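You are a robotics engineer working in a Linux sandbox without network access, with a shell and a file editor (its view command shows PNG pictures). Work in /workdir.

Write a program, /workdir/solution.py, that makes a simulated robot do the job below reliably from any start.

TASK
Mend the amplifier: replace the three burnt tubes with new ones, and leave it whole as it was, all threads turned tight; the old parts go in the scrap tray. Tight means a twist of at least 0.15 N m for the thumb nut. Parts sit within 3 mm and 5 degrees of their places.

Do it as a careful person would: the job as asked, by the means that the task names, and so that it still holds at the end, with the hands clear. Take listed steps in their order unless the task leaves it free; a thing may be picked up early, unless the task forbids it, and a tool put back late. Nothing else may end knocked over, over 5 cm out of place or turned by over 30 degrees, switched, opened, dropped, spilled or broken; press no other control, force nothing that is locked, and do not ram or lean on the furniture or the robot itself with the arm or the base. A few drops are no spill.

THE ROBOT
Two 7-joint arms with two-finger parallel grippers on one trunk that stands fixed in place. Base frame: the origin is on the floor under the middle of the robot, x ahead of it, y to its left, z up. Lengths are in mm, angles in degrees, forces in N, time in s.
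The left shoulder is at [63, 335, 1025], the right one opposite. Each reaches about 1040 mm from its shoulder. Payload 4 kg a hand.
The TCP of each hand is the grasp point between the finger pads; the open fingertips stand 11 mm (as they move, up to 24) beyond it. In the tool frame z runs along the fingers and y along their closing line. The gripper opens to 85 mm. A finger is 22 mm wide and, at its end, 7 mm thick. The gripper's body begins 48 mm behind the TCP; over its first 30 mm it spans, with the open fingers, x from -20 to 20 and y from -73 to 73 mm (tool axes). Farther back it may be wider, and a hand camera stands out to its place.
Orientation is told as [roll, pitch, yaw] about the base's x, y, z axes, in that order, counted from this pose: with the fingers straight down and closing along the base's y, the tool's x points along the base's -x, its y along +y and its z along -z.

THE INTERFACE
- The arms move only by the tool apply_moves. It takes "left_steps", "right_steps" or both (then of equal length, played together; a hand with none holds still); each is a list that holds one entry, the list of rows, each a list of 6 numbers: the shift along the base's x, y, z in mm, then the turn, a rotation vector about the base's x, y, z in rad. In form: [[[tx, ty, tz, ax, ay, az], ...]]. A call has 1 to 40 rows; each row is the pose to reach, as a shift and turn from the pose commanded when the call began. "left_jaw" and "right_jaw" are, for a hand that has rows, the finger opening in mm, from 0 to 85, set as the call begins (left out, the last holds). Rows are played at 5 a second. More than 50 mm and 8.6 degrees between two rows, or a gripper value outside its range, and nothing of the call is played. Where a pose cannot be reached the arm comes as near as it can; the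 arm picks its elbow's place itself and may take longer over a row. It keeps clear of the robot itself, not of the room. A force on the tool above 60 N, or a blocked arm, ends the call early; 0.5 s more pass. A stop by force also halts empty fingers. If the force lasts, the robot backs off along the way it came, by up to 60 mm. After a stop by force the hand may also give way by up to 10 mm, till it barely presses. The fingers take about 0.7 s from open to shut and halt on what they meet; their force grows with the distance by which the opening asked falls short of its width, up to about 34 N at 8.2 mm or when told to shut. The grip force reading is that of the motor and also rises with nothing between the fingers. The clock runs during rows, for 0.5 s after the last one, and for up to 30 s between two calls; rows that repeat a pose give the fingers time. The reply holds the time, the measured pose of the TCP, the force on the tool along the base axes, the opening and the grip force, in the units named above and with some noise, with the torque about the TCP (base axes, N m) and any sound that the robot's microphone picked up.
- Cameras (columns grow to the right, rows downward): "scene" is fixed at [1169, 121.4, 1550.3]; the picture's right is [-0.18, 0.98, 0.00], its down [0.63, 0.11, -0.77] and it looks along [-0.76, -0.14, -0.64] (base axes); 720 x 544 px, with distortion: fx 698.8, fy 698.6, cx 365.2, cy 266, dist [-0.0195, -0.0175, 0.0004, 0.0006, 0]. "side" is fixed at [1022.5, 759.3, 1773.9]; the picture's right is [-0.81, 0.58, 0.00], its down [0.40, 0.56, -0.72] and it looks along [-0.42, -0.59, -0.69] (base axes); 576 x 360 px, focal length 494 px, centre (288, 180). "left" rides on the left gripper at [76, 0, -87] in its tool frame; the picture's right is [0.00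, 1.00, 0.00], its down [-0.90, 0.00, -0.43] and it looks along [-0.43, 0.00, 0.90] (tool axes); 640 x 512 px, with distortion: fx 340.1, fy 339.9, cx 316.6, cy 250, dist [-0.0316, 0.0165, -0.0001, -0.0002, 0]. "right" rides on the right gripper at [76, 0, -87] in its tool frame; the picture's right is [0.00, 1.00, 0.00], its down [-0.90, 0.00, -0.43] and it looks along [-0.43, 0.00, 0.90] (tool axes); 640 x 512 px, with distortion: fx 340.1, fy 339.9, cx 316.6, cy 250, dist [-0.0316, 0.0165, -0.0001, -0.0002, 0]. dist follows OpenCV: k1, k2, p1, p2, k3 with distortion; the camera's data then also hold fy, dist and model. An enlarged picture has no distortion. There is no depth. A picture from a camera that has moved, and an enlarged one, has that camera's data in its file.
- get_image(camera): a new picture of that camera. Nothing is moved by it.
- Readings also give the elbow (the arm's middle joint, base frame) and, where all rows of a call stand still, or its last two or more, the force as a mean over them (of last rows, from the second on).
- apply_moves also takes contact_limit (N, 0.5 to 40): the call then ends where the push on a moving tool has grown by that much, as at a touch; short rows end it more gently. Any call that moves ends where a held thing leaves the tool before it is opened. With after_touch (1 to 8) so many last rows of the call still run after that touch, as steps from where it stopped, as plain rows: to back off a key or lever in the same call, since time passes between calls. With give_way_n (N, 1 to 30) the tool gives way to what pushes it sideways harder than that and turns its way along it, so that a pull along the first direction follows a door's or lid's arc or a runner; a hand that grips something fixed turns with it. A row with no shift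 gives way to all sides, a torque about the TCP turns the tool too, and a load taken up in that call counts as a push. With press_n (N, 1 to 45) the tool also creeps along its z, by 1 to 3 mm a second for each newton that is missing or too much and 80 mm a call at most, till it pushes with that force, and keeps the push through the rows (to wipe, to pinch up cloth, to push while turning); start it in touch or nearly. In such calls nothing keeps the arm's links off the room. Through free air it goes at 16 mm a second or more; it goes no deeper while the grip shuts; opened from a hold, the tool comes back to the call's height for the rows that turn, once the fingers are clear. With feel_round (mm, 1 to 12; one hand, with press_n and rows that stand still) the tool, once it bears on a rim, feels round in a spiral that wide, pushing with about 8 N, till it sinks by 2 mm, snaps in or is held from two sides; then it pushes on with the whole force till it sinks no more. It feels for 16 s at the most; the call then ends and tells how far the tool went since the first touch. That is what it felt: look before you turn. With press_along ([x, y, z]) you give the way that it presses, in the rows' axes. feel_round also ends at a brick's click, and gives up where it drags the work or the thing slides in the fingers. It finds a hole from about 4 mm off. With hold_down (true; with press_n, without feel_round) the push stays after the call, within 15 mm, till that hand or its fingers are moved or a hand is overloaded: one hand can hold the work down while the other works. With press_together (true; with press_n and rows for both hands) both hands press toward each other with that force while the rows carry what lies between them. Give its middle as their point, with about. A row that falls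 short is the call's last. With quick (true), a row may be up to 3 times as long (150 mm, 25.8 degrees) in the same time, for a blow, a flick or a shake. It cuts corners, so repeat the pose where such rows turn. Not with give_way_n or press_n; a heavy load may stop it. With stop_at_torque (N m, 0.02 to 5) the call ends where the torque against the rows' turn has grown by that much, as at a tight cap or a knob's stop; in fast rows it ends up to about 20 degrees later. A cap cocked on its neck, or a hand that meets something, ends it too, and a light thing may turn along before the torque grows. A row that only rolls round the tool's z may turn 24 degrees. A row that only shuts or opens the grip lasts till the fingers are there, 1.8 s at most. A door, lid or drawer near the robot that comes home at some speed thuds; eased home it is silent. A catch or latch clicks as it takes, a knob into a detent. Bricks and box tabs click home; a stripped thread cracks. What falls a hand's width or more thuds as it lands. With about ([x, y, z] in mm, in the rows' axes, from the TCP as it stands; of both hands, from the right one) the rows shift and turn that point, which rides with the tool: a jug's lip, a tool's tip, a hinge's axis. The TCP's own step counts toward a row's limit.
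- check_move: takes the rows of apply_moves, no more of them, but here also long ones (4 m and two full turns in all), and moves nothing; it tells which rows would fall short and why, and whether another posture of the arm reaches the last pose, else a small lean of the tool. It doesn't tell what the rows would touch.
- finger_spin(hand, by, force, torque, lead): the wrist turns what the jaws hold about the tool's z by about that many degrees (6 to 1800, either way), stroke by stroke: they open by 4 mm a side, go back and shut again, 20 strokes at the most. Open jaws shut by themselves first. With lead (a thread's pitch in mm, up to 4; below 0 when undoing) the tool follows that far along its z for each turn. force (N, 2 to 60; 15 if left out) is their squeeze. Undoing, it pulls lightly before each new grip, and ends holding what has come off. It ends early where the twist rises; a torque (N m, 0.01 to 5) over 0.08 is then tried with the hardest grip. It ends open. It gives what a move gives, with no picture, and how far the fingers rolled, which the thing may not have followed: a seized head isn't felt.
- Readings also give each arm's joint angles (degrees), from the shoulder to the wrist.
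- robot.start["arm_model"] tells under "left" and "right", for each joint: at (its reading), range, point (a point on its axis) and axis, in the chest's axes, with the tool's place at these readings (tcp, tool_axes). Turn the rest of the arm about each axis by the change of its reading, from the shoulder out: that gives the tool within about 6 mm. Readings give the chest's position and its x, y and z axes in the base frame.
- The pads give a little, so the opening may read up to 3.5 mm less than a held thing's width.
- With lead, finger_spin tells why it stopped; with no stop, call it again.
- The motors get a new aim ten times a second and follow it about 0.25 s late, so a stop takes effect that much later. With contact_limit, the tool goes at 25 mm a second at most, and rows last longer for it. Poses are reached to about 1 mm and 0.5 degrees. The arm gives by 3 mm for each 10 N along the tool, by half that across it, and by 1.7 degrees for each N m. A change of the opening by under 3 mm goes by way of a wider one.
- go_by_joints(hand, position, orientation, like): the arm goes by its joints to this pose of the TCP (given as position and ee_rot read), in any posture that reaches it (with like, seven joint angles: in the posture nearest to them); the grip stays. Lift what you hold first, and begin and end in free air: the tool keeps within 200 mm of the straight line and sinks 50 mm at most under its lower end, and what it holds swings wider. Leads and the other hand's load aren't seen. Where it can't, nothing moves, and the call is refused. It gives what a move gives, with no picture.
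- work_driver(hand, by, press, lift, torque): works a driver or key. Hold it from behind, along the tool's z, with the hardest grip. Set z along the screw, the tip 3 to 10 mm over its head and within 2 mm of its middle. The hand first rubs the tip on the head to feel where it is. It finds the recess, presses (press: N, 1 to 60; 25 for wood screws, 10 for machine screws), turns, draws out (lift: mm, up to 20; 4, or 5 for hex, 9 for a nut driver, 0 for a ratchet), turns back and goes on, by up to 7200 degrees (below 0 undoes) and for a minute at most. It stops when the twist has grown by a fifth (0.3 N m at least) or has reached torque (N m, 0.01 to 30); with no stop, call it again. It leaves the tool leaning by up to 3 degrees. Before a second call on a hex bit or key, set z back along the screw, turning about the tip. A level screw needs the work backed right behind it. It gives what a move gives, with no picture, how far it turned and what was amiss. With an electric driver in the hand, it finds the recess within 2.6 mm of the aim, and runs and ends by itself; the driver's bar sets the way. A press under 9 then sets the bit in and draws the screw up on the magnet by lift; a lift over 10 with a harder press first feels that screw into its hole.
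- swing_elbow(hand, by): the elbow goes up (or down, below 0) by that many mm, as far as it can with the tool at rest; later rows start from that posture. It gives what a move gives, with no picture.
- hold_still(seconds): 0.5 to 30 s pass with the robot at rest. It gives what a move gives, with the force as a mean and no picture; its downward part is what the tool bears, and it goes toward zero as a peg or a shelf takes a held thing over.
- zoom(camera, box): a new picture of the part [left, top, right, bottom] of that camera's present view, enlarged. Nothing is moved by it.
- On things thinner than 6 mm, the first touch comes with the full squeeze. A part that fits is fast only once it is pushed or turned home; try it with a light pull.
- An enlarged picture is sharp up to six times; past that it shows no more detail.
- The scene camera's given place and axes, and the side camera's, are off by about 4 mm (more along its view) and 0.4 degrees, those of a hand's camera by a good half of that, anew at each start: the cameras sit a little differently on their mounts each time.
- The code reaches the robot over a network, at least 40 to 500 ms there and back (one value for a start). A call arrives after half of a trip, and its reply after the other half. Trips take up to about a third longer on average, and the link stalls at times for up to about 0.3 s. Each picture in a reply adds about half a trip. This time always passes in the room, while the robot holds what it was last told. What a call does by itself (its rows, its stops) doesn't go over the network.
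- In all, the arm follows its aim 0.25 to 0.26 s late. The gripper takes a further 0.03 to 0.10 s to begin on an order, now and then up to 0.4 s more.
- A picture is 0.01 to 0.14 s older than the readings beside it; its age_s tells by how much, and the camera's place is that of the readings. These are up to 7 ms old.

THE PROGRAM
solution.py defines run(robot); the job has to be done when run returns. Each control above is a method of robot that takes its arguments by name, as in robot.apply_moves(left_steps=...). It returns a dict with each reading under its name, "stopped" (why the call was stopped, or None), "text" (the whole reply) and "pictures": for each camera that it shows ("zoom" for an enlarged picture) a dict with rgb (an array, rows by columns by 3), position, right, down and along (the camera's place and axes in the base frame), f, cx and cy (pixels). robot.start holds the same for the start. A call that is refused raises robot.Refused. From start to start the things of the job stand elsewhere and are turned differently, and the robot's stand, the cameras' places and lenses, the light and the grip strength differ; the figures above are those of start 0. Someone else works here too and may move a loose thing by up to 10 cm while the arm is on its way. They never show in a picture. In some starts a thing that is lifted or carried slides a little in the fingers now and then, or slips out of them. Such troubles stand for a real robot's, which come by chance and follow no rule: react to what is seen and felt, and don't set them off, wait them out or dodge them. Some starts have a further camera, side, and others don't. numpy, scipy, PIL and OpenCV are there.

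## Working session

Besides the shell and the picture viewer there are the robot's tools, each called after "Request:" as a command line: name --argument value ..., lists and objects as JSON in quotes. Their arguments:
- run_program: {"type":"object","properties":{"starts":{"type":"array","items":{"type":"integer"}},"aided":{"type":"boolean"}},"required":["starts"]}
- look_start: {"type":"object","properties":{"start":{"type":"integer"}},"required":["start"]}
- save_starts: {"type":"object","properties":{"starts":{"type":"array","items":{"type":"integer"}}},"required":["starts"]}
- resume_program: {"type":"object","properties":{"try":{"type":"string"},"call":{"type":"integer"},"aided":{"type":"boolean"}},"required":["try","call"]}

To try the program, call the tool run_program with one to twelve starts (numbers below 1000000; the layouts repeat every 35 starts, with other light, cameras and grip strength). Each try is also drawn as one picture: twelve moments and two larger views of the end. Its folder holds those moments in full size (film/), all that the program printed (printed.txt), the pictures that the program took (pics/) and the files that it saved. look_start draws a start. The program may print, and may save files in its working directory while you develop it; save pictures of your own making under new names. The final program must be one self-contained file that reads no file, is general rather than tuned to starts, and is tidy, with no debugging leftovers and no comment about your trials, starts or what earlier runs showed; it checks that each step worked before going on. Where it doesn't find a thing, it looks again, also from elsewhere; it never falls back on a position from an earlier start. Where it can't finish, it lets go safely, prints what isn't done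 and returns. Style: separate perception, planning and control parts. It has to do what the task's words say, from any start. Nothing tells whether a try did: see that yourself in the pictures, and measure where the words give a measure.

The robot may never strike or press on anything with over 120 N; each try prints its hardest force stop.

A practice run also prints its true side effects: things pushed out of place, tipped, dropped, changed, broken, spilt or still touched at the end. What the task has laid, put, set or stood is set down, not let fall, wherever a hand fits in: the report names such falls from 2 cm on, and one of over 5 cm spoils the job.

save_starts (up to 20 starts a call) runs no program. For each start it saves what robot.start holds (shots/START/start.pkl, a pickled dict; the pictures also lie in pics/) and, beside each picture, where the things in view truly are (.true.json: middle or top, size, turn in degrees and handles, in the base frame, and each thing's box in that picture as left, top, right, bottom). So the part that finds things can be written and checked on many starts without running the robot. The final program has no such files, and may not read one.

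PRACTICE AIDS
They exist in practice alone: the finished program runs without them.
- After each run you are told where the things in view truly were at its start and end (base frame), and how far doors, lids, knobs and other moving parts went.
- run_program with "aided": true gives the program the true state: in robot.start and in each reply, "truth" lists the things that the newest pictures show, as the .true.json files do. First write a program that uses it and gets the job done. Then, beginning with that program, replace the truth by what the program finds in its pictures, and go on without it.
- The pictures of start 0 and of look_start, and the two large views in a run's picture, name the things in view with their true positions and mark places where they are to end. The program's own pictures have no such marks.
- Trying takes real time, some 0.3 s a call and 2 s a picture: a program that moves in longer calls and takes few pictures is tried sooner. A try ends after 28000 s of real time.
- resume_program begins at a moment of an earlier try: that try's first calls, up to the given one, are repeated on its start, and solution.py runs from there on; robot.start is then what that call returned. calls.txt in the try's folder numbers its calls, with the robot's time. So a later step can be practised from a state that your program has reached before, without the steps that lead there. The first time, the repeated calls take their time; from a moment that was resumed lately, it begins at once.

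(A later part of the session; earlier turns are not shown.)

Request:
run_program --starts '[1433,1419,1410,1412,1411,1434,1425,1409,1405,1413,1422,1406]'

```text
start 1433: the program ran to its end; ended at 1218 s after 482 calls; force stops 0; side effects: none; picture: runs/027_start1433/film.png
truly, at the start (base frame, mm): headphone amplifier middle [676.0, -48.0, 880.0], turned -69.0 degrees; tube guard middle [654.0, -57.0, 938.0], turned -69.0 degrees; tube middle [686.0, 282.0, 853.0], turned 137.0 degrees; tube middle [799.0, 195.0, 837.0], turned -76.0 degrees; tube middle [630.0, 236.0, 826.0], turned 128.0 degrees; tube middle [684.0, -133.0, 879.0], turned -69.0 degrees; thumb nut middle [654.0, -57.0, 951.0], turned -69.0 degrees; burnt tube middle [624.0, 20.0, 892.0], turned -69.0 degrees; burnt tube middle [641.0, -23.0, 890.0], turned -69.0 degrees; burnt tube middle [668.0, -94.0, 879.0], turned -69.0 degrees; tamp scrap top [671.0, -335.0, 804.0], turned -97.0 degrees
truly, at the end (base frame, mm): headphone amplifier middle [676.0, -48.0, 880.0], turned -69.0 degrees; tube guard middle [654.0, -57.0, 938.0], turned -69.0 degrees; tube middle [624.0, 20.0, 892.0], turned -81.0 degrees; tube middle [641.0, -23.0, 890.0], turned 159.0 degrees; tube middle [668.0, -94.0, 879.0], turned 174.0 degrees; tube middle [684.0, -133.0, 879.0], turned -69.0 degrees; thumb nut middle [654.0, -57.0, 951.0], turned 102.0 degrees; burnt tube middle [722.0, -360.0, 820.0], turned -62.0 degrees; burnt tube middle [633.0, -353.0, 819.0], turned 167.0 degrees; burnt tube middle [673.0, -289.0, 815.0], turned 83.0 degrees; tamp scrap top [671.0, -335.0, 804.0], turned -97.0 degrees; scrap tray middle [671.0, -335.0, 815.0], turned -97.0 degrees
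truly, parts that move: battery tester test button slides from 0 (shut) to 3 (open) mm: -0 at the start, -0 to -0 on the way, -0 at the end; tester cradle contact spring slides from 0 (shut) to 2 (open) mm: -0 at the start, -0 to -0 on the way, -0 at the end
The amplifier is mended.

start 1419: the program ran to its end; ended at 1188 s after 468 calls; force stops 0; side effects: none; picture: runs/027_start1419/film.png
truly, at the start (base frame, mm): headphone amplifier middle [675.0, -55.0, 880.0], turned -97.0 degrees; tube guard middle [651.0, -52.0, 938.0], turned -97.0 degrees; tube middle [648.0, 346.0, 839.0], turned 129.0 degrees; tube middle [659.0, 153.0, 851.0], turned -21.0 degrees; tube middle [794.0, 206.0, 826.0], turned 73.0 degrees; tube middle [641.0, -134.0, 879.0], turned -97.0 degrees; thumb nut middle [651.0, -52.0, 951.0], turned -97.0 degrees; burnt tube middle [660.0, 29.0, 892.0], turned -97.0 degrees; burnt tube middle [655.0, -17.0, 890.0], turned -97.0 degrees; burnt tube middle [646.0, -92.0, 879.0], turned -97.0 degrees; tamp scrap top [714.0, -330.0, 804.0], turned -86.0 degrees
truly, at the end (base frame, mm): headphone amplifier middle [674.0, -55.0, 880.0], turned -97.0 degrees; tube guard middle [650.0, -52.0, 938.0], turned -97.0 degrees; tube middle [660.0, 29.0, 892.0], turned 141.0 degrees; tube middle [655.0, -17.0, 890.0], turned -120.0 degrees; tube middle [646.0, -92.0, 879.0], turned 77.0 degrees; tube middle [641.0, -134.0, 879.0], turned -97.0 degrees; thumb nut middle [651.0, -52.0, 951.0], turned 27.0 degrees; burnt tube middle [767.0, -335.0, 820.0], turned 15.0 degrees; burnt tube middle [692.0, -374.0, 819.0], turned 92.0 degrees; burnt tube middle [679.0, -294.0, 815.0], turned 92.0 degrees; tamp scrap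 top [714.0, -330.0, 804.0], turned -86.0 degrees
truly, parts that move: battery tester test button slides from 0 (shut) to 3 (open) mm: -0 at the start, -0 to -0 on the way, -0 at the end; tester cradle contact spring slides from 0 (shut) to 2 (open) mm: -0 at the start, -0 to -0 on the way, -0 at the end
The amplifier is mended.

start 1410: the program ran to its end; ended at 1194 s after 476 calls; force stops 0; side effects: none; picture: runs/027_start1410/film.png
truly, at the start (base frame, mm): headphone amplifier middle [684.0, -111.0, 880.0], turned -79.0 degrees; tube guard middle [660.0, -115.0, 938.0], turned -79.0 degrees; tube middle [653.0, 281.0, 839.0], turned -65.0 degrees; tube middle [589.0, 78.0, 837.0], turned -58.0 degrees; tube middle [708.0, 110.0, 826.0], turned 18.0 degrees; tube middle [676.0, -196.0, 879.0], turned -79.0 degrees; thumb nut middle [660.0, -115.0, 951.0], turned -79.0 degrees; burnt tube middle [645.0, -35.0, 892.0], turned -79.0 degrees; burnt tube middle [654.0, -80.0, 890.0], turned -79.0 degrees; burnt tube middle [668.0, -154.0, 879.0], turned -79.0 degrees; tamp scrap top [696.0, -395.0, 804.0], turned -88.0 degrees; tube holder middle [731.0, 208.0, 813.0], turned -97.0 degrees
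truly, at the end (base frame, mm): headphone amplifier middle [684.0, -111.0, 880.0], turned -79.0 degrees; tube guard middle [660.0, -115.0, 938.0], turned -79.0 degrees; tube middle [645.0, -35.0, 892.0], turned 6.0 degrees; tube middle [654.0, -80.0, 890.0], turned -132.0 degrees; tube middle [668.0, -154.0, 879.0], turned 74.0 degrees; tube middle [676.0, -196.0, 879.0], turned -79.0 degrees; thumb nut middle [660.0, -115.0, 951.0], turned -66.0 degrees; burnt tube middle [652.0, -418.0, 820.0], turned -170.0 degrees; burnt tube middle [710.0, -424.0, 819.0], turned -86.0 degrees; burnt tube middle [688.0, -350.0, 815.0], turned 93.0 degrees; tamp scrap top [696.0, -395.0, 804.0], turned -88.0 degrees; scrap tray middle [696.0, -395.0, 815.0], turned -88.0 degrees
truly, parts that move: battery tester test button slides from 0 (shut) to 3 (open) mm: -0 at the start, -0 to -0 on the way, -0 at the end; tester cradle contact spring slides from 0 (shut) to 2 (open) mm: -0 at the start, -0 to -0 on the way, -0 at the end; test rig power switch turns from 0 (shut) to 24 (open) degrees: -0 at the start, -0 to -0 on the way, -0 at the end
The amplifier is mended.

start 1412: the program ran to its end; ended at 1138 s after 453 calls; force stops 0; side effects: none; picture: runs/027_start1412/film.png
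truly, at the start (base frame, mm): headphone amplifier middle [646.0, -27.0, 880.0], turned -83.0 degrees; tube guard middle [622.0, -30.0, 938.0], turned -83.0 degrees; tube middle [783.0, 228.0, 839.0], turned -22.0 degrees; tube middle [769.0, 20.0, 837.0], turned 5.0 degrees; tube middle [610.0, 162.0, 826.0], turned -63.0 degrees; tube middle [633.0, -112.0, 879.0], turned -83.0 degrees; thumb nut middle [622.0, -30.0, 951.0], turned -83.0 degrees; burnt tube middle [612.0, 51.0, 892.0], turned -83.0 degrees; burnt tube middle [618.0, 6.0, 890.0], turned -83.0 degrees; burnt tube middle [627.0, -70.0, 879.0], turned -83.0 degrees; tamp scrap top [705.0, -344.0, 804.0], turned -88.0 degrees; tube holder middle [734.0, 261.0, 813.0], turned -111.0 degrees
truly, at the end (base frame, mm): headphone amplifier middle [646.0, -27.0, 880.0], turned -83.0 degrees; tube guard middle [622.0, -30.0, 938.0], turned -83.0 degrees; tube middle [612.0, 51.0, 892.0], turned 30.0 degrees; tube middle [618.0, 6.0, 890.0], turned -107.0 degrees; tube middle [627.0, -70.0, 879.0], turned 129.0 degrees; tube middle [633.0, -111.0, 879.0], turned -83.0 degrees; thumb nut middle [622.0, -30.0, 951.0], turned 54.0 degrees; burnt tube middle [684.0, -314.0, 819.0], turned -87.0 degrees; burnt tube middle [762.0, -345.0, 819.0], turned -32.0 degrees; burnt tube middle [681.0, -357.0, 814.0], turned -177.0 degrees; tamp scrap top [705.0, -344.0, 804.0], turned -88.0 degrees; scrap tray middle [705.0, -344.0, 815.0], turned -88.0 degrees
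truly, parts that move: battery tester test button slides from 0 (shut) to 3 (open) mm: -0 at the start, -0 to -0 on the way, -0 at the end; tester cradle contact spring slides from 0 (shut) to 2 (open) mm: -0 at the start, -0 to -0 on the way, -0 at the end
The amplifier is mended.

start 1411: the program ran to its end; ended at 1327 s after 472 calls; force stops 0; side effects: none; picture: runs/027_start1411/film.png
truly, at the start (base frame, mm): headphone amplifier middle [634.0, -30.0, 880.0], turned -89.0 degrees; tube guard middle [610.0, -30.0, 938.0], turned -89.0 degrees; tube middle [594.0, 168.0, 822.0], turned -133.0 degrees; tube middle [592.0, 207.0, 837.0], turned -78.0 degrees; tube middle [722.0, 240.0, 826.0], turned 41.0 degrees; tube middle [611.0, -112.0, 879.0], turned -89.0 degrees; thumb nut middle [610.0, -30.0, 951.0], turned -89.0 degrees; burnt tube middle [609.0, 52.0, 892.0], turned -89.0 degrees; burnt tube middle [610.0, 6.0, 890.0], turned -89.0 degrees; burnt tube middle [610.0, -70.0, 879.0], turned -89.0 degrees; tamp scrap top [654.0, -321.0, 804.0], turned -95.0 degrees; tube holder middle [655.0, 215.0, 813.0], turned -90.0 degrees
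truly, at the end (base frame, mm): headphone amplifier middle [634.0, -30.0, 880.0], turned -89.0 degrees; tube guard middle [609.0, -30.0, 938.0], turned -89.0 degrees; tube middle [609.0, 52.0, 892.0], turned 2.0 degrees; tube middle [610.0, 6.0, 890.0], turned -108.0 degrees; tube middle [610.0, -70.0, 879.0], turned 162.0 degrees; tube middle [611.0, -112.0, 879.0], turned -89.0 degrees; thumb nut middle [610.0, -30.0, 951.0], turned 16.0 degrees; burnt tube middle [632.0, -321.0, 820.0], turned 89.0 degrees; burnt tube middle [655.0, -371.0, 819.0], turned 87.0 degrees; burnt tube middle [652.0, -278.0, 815.0], turned 85.0 degrees; tamp scrap top [654.0, -321.0, 804.0], turned -95.0 degrees; scrap tray middle [654.0, -321.0, 815.0], turned -95.0 degrees
truly, parts that move: test rig power switch turns from 0 (shut) to 24 (open) degrees: -0 at the start, -0 to -0 on the way, -0 at the end; test rig test button slides from 0 (shut) to 3 (open) mm: -0 at the start, -0 to -0 on the way, -0 at the end; battery tester test button slides from 0 (shut) to 3 (open) mm: -0 at the start, -0 to -0 on the way, -0 at the end; tester cradle contact spring slides from 0 (shut) to 2 (open) mm: -0 at the start, -0 to -0 on the way, -0 at the end
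The amplifier is mended.

start 1434: the program ran to its end; ended at 1245 s after 468 calls; force stops 0; side effects: none; picture: runs/027_start1434/film.png
truly, at the start (base frame, mm): headphone amplifier middle [644.0, -10.0, 880.0], turned -99.0 degrees; tube guard middle [621.0, -6.0, 938.0], turned -99.0 degrees; tube middle [698.0, 197.0, 816.0], turned 87.0 degrees; tube middle [730.0, 268.0, 814.0], turned -120.0 degrees; tube middle [679.0, 392.0, 826.0], turned 77.0 degrees; tube middle [608.0, -87.0, 879.0], turned -99.0 degrees; thumb nut middle [621.0, -6.0, 951.0], turned -99.0 degrees; burnt tube middle [633.0, 75.0, 892.0], turned -99.0 degrees; burnt tube middle [626.0, 30.0, 890.0], turned -99.0 degrees; burnt tube middle [615.0, -46.0, 879.0], turned -99.0 degrees; tamp scrap top [614.0, -272.0, 804.0], turned -95.0 degrees; tube holder middle [628.0, 267.0, 813.0], turned -107.0 degrees; scrap tray middle [614.0, -272.0, 815.0], turned -95.0 degrees
truly, at the end (base frame, mm): headphone amplifier middle [644.0, -10.0, 880.0], turned -99.0 degrees; tube guard middle [620.0, -6.0, 938.0], turned -99.0 degrees; tube middle [633.0, 75.0, 892.0], turned -126.0 degrees; tube middle [626.0, 30.0, 890.0], turned -84.0 degrees; tube middle [614.0, -46.0, 879.0], turned -172.0 degrees; tube middle [608.0, -87.0, 879.0], turned -99.0 degrees; thumb nut middle [620.0, -6.0, 951.0], turned 54.0 degrees; burnt tube middle [665.0, -295.0, 820.0], turned -12.0 degrees; burnt tube middle [585.0, -284.0, 819.0], turned -93.0 degrees; burnt tube middle [585.0, -224.0, 815.0], turned 86.0 degrees; tamp scrap top [614.0, -273.0, 804.0], turned -95.0 degrees; scrap tray middle [614.0, -273.0, 815.0], turned -95.0 degrees; tube holder middle [628.0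, 267.0, 813.0], turned -107.0 degrees
truly, parts that move: battery tester test button slides from 0 (shut) to 3 (open) mm: -0 at the start, -0 to -0 on the way, -0 at the end; tester cradle contact spring slides from 0 (shut) to 2 (open) mm: -0 at the start, -0 to -0 on the way, -0 at the end; test rig power switch turns from 0 (shut) to 24 (open) degrees: -0 at the start, -0 to -0 on the way, -0 at the end
The amplifier is mended.

start 1425: the program ran to its end; ended at 1176 s after 454 calls; force stops 0; side effects: none; picture: runs/027_start1425/film.png
truly, at the start (base frame, mm): headphone amplifier middle [558.0, -17.0, 880.0], turned -87.0 degrees; tube guard middle [534.0, -18.0, 938.0], turned -87.0 degrees; tube middle [523.0, 282.0, 839.0], turned 154.0 degrees; tube middle [580.0, 155.0, 837.0], turned -5.0 degrees; tube middle [694.0, 291.0, 826.0], turned 14.0 degrees; tube middle [538.0, -100.0, 879.0], turned -87.0 degrees; thumb nut middle [534.0, -18.0, 951.0], turned -87.0 degrees; burnt tube middle [530.0, 63.0, 892.0], turned -87.0 degrees; burnt tube middle [532.0, 17.0, 890.0], turned -87.0 degrees; burnt tube middle [536.0, -58.0, 879.0], turned -87.0 degrees; tamp scrap top [558.0, -291.0, 804.0], turned -92.0 degrees; tube holder middle [641.0, 296.0, 813.0], turned -75.0 degrees; rechargeable battery middle [746.0, 184.0, 811.0], turned -90.0 degrees
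truly, at the end (base frame, mm): headphone amplifier middle [558.0, -17.0, 880.0], turned -87.0 degrees; tube guard middle [533.0, -18.0, 938.0], turned -87.0 degrees; tube middle [530.0, 63.0, 892.0], turned -158.0 degrees; tube middle [532.0, 17.0, 890.0], turned -47.0 degrees; tube middle [536.0, -59.0, 879.0], turned 32.0 degrees; tube middle [538.0, -100.0, 879.0], turned -87.0 degrees; thumb nut middle [534.0, -19.0, 951.0], turned 65.0 degrees; burnt tube middle [503.0, -306.0, 820.0], turned -172.0 degrees; burnt tube middle [584.0, -280.0, 819.0], turned -2.0 degrees; burnt tube middle [530.0, -244.0, 815.0], turned 86.0 degrees; tamp scrap top [558.0, -291.0, 804.0], turned -92.0 degrees; scrap tray middle [558.0, -291.0, 815.0], turned -92.0 degrees; tube holder middle [641.0, 296.0, 813.0], turned -75.0 degrees; sponge middle [770.0, 680.0, 816.0], turned 180.0 degrees
truly, parts that move: test rig test button slides from 0 (shut) to 3 (open) mm: -0 at the start, -0 to -0 on the way, -0 at the end; test rig stop button slides from 0 (shut) to 3 (open) mm: -0 at the start, -0 to -0 on the way, -0 at the end; test rig power switch turns from 0 (shut) to 24 (open) degrees: -0 at the start, -0 to -0 on the way, -0 at the end; battery tester test button slides from 0 (shut) to 3 (open) mm: -0 at the start, -0 to -0 on the way, -0 at the end; tester cradle contact spring slides from 0 (shut) to 2 (open) mm: -0 at the start, -0 to -0 on the way, -0 at the end
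The amplifier is mended.

start 1409: the program ran to its end; ended at 1174 s after 458 calls; force stops 0; side effects: none; picture: runs/027_start1409/film.png
truly, at the start (base frame, mm): headphone amplifier middle [648.0, -86.0, 880.0], turned -95.0 degrees; tube guard middle [624.0, -83.0, 938.0], turned -95.0 degrees; tube middle [552.0, 116.0, 839.0], turned 54.0 degrees; tube middle [686.0, 126.0, 851.0], turned 73.0 degrees; tube middle [587.0, 113.0, 811.0], turned -25.0 degrees; tube middle [617.0, -165.0, 879.0], turned -95.0 degrees; thumb nut middle [624.0, -83.0, 951.0], turned -95.0 degrees; burnt tube middle [631.0, -2.0, 892.0], turned -95.0 degrees; burnt tube middle [627.0, -48.0, 890.0], turned -95.0 degrees; burnt tube middle [620.0, -123.0, 879.0], turned -95.0 degrees; tamp scrap top [614.0, -354.0, 804.0], turned -78.0 degrees
truly, at the end (base frame, mm): headphone amplifier middle [648.0, -86.0, 880.0], turned -95.0 degrees; tube guard middle [624.0, -84.0, 938.0], turned -95.0 degrees; tube middle [631.0, -2.0, 892.0], turned 95.0 degrees; tube middle [627.0, -48.0, 890.0], turned -22.0 degrees; tube middle [620.0, -123.0, 879.0], turned 144.0 degrees; tube middle [617.0, -165.0, 879.0], turned -95.0 degrees; thumb nut middle [624.0, -84.0, 951.0], turned -122.0 degrees; burnt tube middle [600.0, -363.0, 820.0], turned -86.0 degrees; burnt tube middle [615.0, -313.0, 819.0], turned 101.0 degrees; burnt tube middle [598.0, -406.0, 815.0], turned 104.0 degrees; tamp scrap top [615.0, -354.0, 804.0], turned -78.0 degrees; scrap tray middle [615.0, -354.0, 815.0], turned -78.0 degrees
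truly, parts that move: test rig power switch turns from 0 (shut) to 24 (open) degrees: -0 at the start, -0 to -0 on the way, -0 at the end; battery tester test button slides from 0 (shut) to 3 (open) mm: -0 at the start, -0 to -0 on the way, -0 at the end; tester cradle contact spring slides from 0 (shut) to 2 (open) mm: -0 at the start, -0 to -0 on the way, -0 at the end
The amplifier is mended.

start 1405: the program ran to its end; ended at 1142 s after 463 calls; force stops 0; side effects: none; picture: runs/027_start1405/film.png
truly, at the start (base frame, mm): headphone amplifier middle [643.0, -88.0, 880.0], turned -85.0 degrees; tube guard middle [620.0, -90.0, 938.0], turned -85.0 degrees; tube middle [623.0, 123.0, 853.0], turned 118.0 degrees; tube middle [714.0, 297.0, 837.0], turned -65.0 degrees; tube middle [784.0, -72.0, 826.0], turned -123.0 degrees; tube middle [627.0, -172.0, 879.0], turned -85.0 degrees; thumb nut middle [620.0, -90.0, 951.0], turned -85.0 degrees; burnt tube middle [612.0, -9.0, 892.0], turned -85.0 degrees; burnt tube middle [616.0, -55.0, 890.0], turned -85.0 degrees; burnt tube middle [623.0, -130.0, 879.0], turned -85.0 degrees; tamp scrap top [666.0, -366.0, 804.0], turned -102.0 degrees
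truly, at the end (base frame, mm): headphone amplifier middle [643.0, -88.0, 880.0], turned -85.0 degrees; tube guard middle [619.0, -91.0, 938.0], turned -85.0 degrees; tube middle [612.0, -9.0, 892.0], turned 169.0 degrees; tube middle [616.0, -54.0, 890.0], turned 180.0 degrees; tube middle [623.0, -130.0, 879.0], turned -88.0 degrees; tube middle [627.0, -172.0, 879.0], turned -85.0 degrees; thumb nut middle [619.0, -90.0, 951.0], turned 63.0 degrees; burnt tube middle [719.0, -375.0, 820.0], turned -170.0 degrees; burnt tube middle [639.0, -427.0, 819.0], turned 78.0 degrees; burnt tube middle [651.0, -317.0, 815.0], turned 78.0 degrees; tamp scrap top [666.0, -366.0, 804.0], turned -102.0 degrees; scrap tray middle [666.0, -366.0, 815.0], turned -102.0 degrees
truly, parts that move: battery tester test button slides from 0 (shut) to 3 (open) mm: -0 at the start, -0 to -0 on the way, -0 at the end; tester cradle contact spring slides from 0 (shut) to 2 (open) mm: -0 at the start, -0 to -0 on the way, -0 at the end
The amplifier is mended.

start 1413: the program ran to its end; ended at 1216 s after 467 calls; force stops 0; side effects: none; picture: runs/027_start1413/film.png
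truly, at the start (base frame, mm): headphone amplifier middle [618.0, -52.0, 880.0], turned -86.0 degrees; tube guard middle [594.0, -53.0, 938.0], turned -86.0 degrees; tube middle [733.0, 183.0, 839.0], turned 11.0 degrees; tube middle [759.0, 80.0, 837.0], turned -173.0 degrees; tube middle [672.0, 345.0, 810.0], turned -31.0 degrees; tube middle [600.0, -135.0, 879.0], turned -86.0 degrees; thumb nut middle [594.0, -53.0, 951.0], turned -86.0 degrees; burnt tube middle [588.0, 28.0, 892.0], turned -86.0 degrees; burnt tube middle [591.0, -18.0, 890.0], turned -86.0 degrees; burnt tube middle [597.0, -93.0, 879.0], turned -86.0 degrees; tamp scrap top [655.0, -319.0, 804.0], turned -87.0 degrees; scrap tray middle [655.0, -319.0, 815.0], turned -87.0 degrees
truly, at the end (base frame, mm): headphone amplifier middle [617.0, -52.0, 880.0], turned -86.0 degrees; tube guard middle [593.0, -54.0, 938.0], turned -86.0 degrees; tube middle [588.0, 28.0, 892.0], turned 149.0 degrees; tube middle [591.0, -18.0, 890.0], turned 71.0 degrees; tube middle [596.0, -93.0, 879.0], turned -11.0 degrees; tube middle [599.0, -135.0, 879.0], turned -86.0 degrees; thumb nut middle [593.0, -53.0, 951.0], turned 60.0 degrees; burnt tube middle [642.0, -370.0, 820.0], turned -89.0 degrees; burnt tube middle [708.0, -341.0, 819.0], turned -176.0 degrees; burnt tube middle [650.0, -289.0, 814.0], turned -84.0 degrees; tamp scrap top [656.0, -320.0, 804.0], turned -87.0 degrees; scrap tray middle [656.0, -320.0, 815.0], turned -87.0 degrees
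truly, parts that move: test rig power switch turns from 0 (shut) to 24 (open) degrees: -0 at the start, -0 to -0 on the way, -0 at the end; battery tester test button slides from 0 (shut) to 3 (open) mm: -0 at the start, -0 to -0 on the way, -0 at the end; tester cradle contact spring slides from 0 (shut) to 2 (open) mm: -0 at the start, -0 to -0 on the way, -0 at the end
The amplifier is mended.

start 1422: the program ran to its end; ended at 1226 s after 465 calls; force stops 0; side effects: none; picture: runs/027_start1422/film.png
truly, at the start (base frame, mm): headphone amplifier middle [552.0, -13.0, 880.0], turned -83.0 degrees; tube guard middle [529.0, -16.0, 938.0], turned -83.0 degrees; tube middle [614.0, 414.0, 839.0], turned 87.0 degrees; tube middle [684.0, 117.0, 837.0], turned -27.0 degrees; tube middle [528.0, 283.0, 826.0], turned -100.0 degrees; tube middle [539.0, -98.0, 879.0], turned -83.0 degrees; thumb nut middle [529.0, -16.0, 951.0], turned -83.0 degrees; burnt tube middle [518.0, 65.0, 892.0], turned -83.0 degrees; burnt tube middle [524.0, 19.0, 890.0], turned -83.0 degrees; burnt tube middle [534.0, -56.0, 879.0], turned -83.0 degrees; tamp scrap top [586.0, -260.0, 804.0], turned -88.0 degrees; tube holder middle [634.0, 281.0, 813.0], turned -91.0 degrees; rechargeable battery middle [746.0, 184.0, 811.0], turned -90.0 degrees; rechargeable battery middle [746.0, 118.0, 811.0], turned -89.0 degrees
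truly, at the end (base frame, mm): headphone amplifier middle [552.0, -13.0, 880.0], turned -83.0 degrees; tube guard middle [529.0, -17.0, 938.0], turned -83.0 degrees; tube middle [518.0, 65.0, 892.0], turned -26.0 degrees; tube middle [524.0, 19.0, 890.0], turned -170.0 degrees; tube middle [534.0, -56.0, 879.0], turned 101.0 degrees; tube middle [539.0, -98.0, 879.0], turned -83.0 degrees; thumb nut middle [528.0, -16.0, 951.0], turned 71.0 degrees; burnt tube middle [531.0, -283.0, 819.0], turned -175.0 degrees; burnt tube middle [632.0, -268.0, 819.0], turned -3.0 degrees; burnt tube middle [580.0, -206.0, 814.0], turned 88.0 degrees; tamp scrap top [587.0, -260.0, 804.0], turned -89.0 degrees; tube holder middle [634.0, 281.0, 813.0], turned -91.0 degrees; scrap tray middle [587.0, -260.0, 815.0], turned -89.0 degrees
truly, parts that move: test rig test button slides from 0 (shut) to 3 (open) mm: -0 at the start, -0 to -0 on the way, -0 at the end; test rig stop button slides from 0 (shut) to 3 (open) mm: -0 at the start, -0 to -0 on the way, -0 at the end; test rig power switch turns from 0 (shut) to 24 (open) degrees: -0 at the start, -0 to -0 on the way, -0 at the end; battery tester test button slides from 0 (shut) to 3 (open) mm: -0 at the start, -0 to -0 on the way, -0 at the end; tester cradle contact spring slides from 0 (shut) to 2 (open) mm: -0 at the start, -0 to -0 on the way, -0 at the end
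The amplifier is mended.

start 1406: the program ran to its end; ended at 1178 s after 466 calls; force stops 0; side effects: none; picture: runs/027_start1406/film.png
truly, at the start (base frame, mm): headphone amplifier middle [574.0, -107.0, 880.0], turned -78.0 degrees; tube guard middle [550.0, -112.0, 938.0], turned -78.0 degrees; tube middle [536.0, 139.0, 839.0], turned -117.0 degrees; tube middle [676.0, 238.0, 837.0], turned 62.0 degrees; tube middle [524.0, 166.0, 810.0], turned -94.0 degrees; tube middle [567.0, -192.0, 879.0], turned -78.0 degrees; thumb nut middle [550.0, -112.0, 951.0], turned -78.0 degrees; burnt tube middle [534.0, -32.0, 892.0], turned -78.0 degrees; burnt tube middle [543.0, -77.0, 890.0], turned -78.0 degrees; burnt tube middle [559.0, -151.0, 879.0], turned -78.0 degrees; tamp scrap top [588.0, -365.0, 804.0], turned -97.0 degrees; tube holder middle [605.0, 165.0, 813.0], turned -90.0 degrees
truly, at the end (base frame, mm): headphone amplifier middle [574.0, -107.0, 880.0], turned -78.0 degrees; tube guard middle [551.0, -112.0, 938.0], turned -78.0 degrees; tube middle [533.0, -32.0, 892.0], turned 110.0 degrees; tube middle [543.0, -77.0, 890.0], turned 29.0 degrees; tube middle [558.0, -151.0, 879.0], turned 27.0 degrees; tube middle [567.0, -193.0, 879.0], turned -78.0 degrees; thumb nut middle [550.0, -112.0, 951.0], turned 63.0 degrees; burnt tube middle [596.0, -362.0, 820.0], turned 87.0 degrees; burnt tube middle [598.0, -318.0, 819.0], turned 76.0 degrees; burnt tube middle [574.0, -416.0, 814.0], turned 85.0 degrees; tamp scrap top [589.0, -365.0, 804.0], turned -97.0 degrees; scrap tray middle [589.0, -365.0, 815.0], turned -97.0 degrees; sponge middle [770.0, 580.0, 816.0], turned 180.0 degrees
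truly, parts that move: test rig test button slides from 0 (shut) to 3 (open) mm: -0 at the start, -0 to -0 on the way, -0 at the end; test rig power switch turns from 0 (shut) to 24 (open) degrees: -0 at the start, -0 to -0 on the way, -0 at the end; test rig stop button slides from 0 (shut) to 3 (open) mm: -0 at the start, -0 to -0 on the way, -0 at the end; battery tester test button slides from 0 (shut) to 3 (open) mm: -0 at the start, -0 to -0 on the way, -0 at the end; tester cradle contact spring slides from 0 (shut) to 2 (open) mm: -0 at the start, -0 to -0 on the way, -0 at the end
The amplifier is mended.
```

View /workdir/runs/027_start1434/film.png

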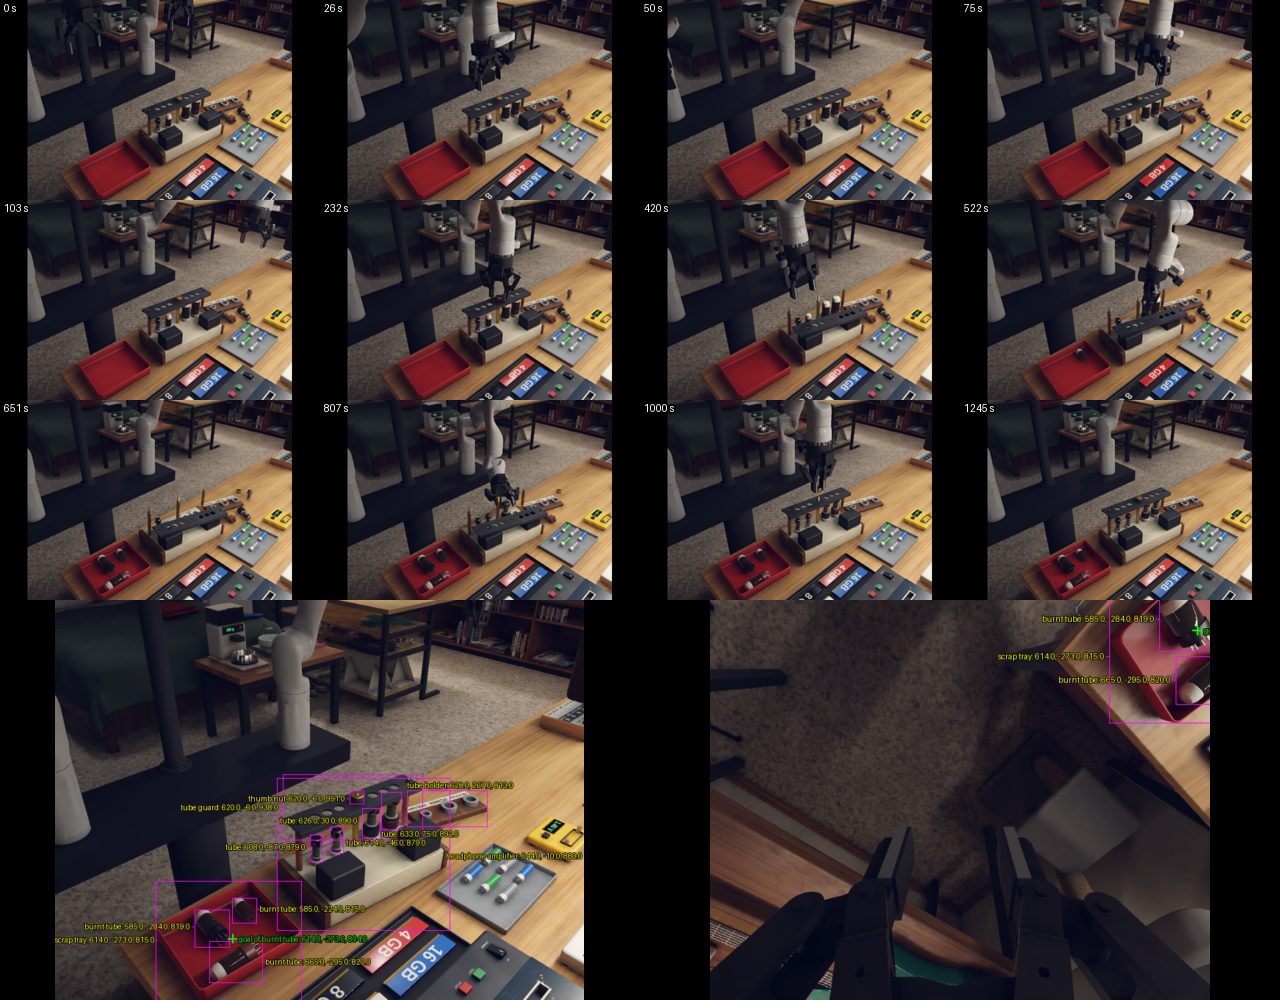

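```bash
cd /workdir && md5sum solution.py runs/027_start1406/solution.py && cat runs/027_*/printed.txt | sort | uniq -c
```

```text
739a8b318f9fbf2bae3e791d401dade9  solution.py
739a8b318f9fbf2bae3e791d401dade9  runs/027_start1406/solution.py
     12 The amplifier is mended.
```

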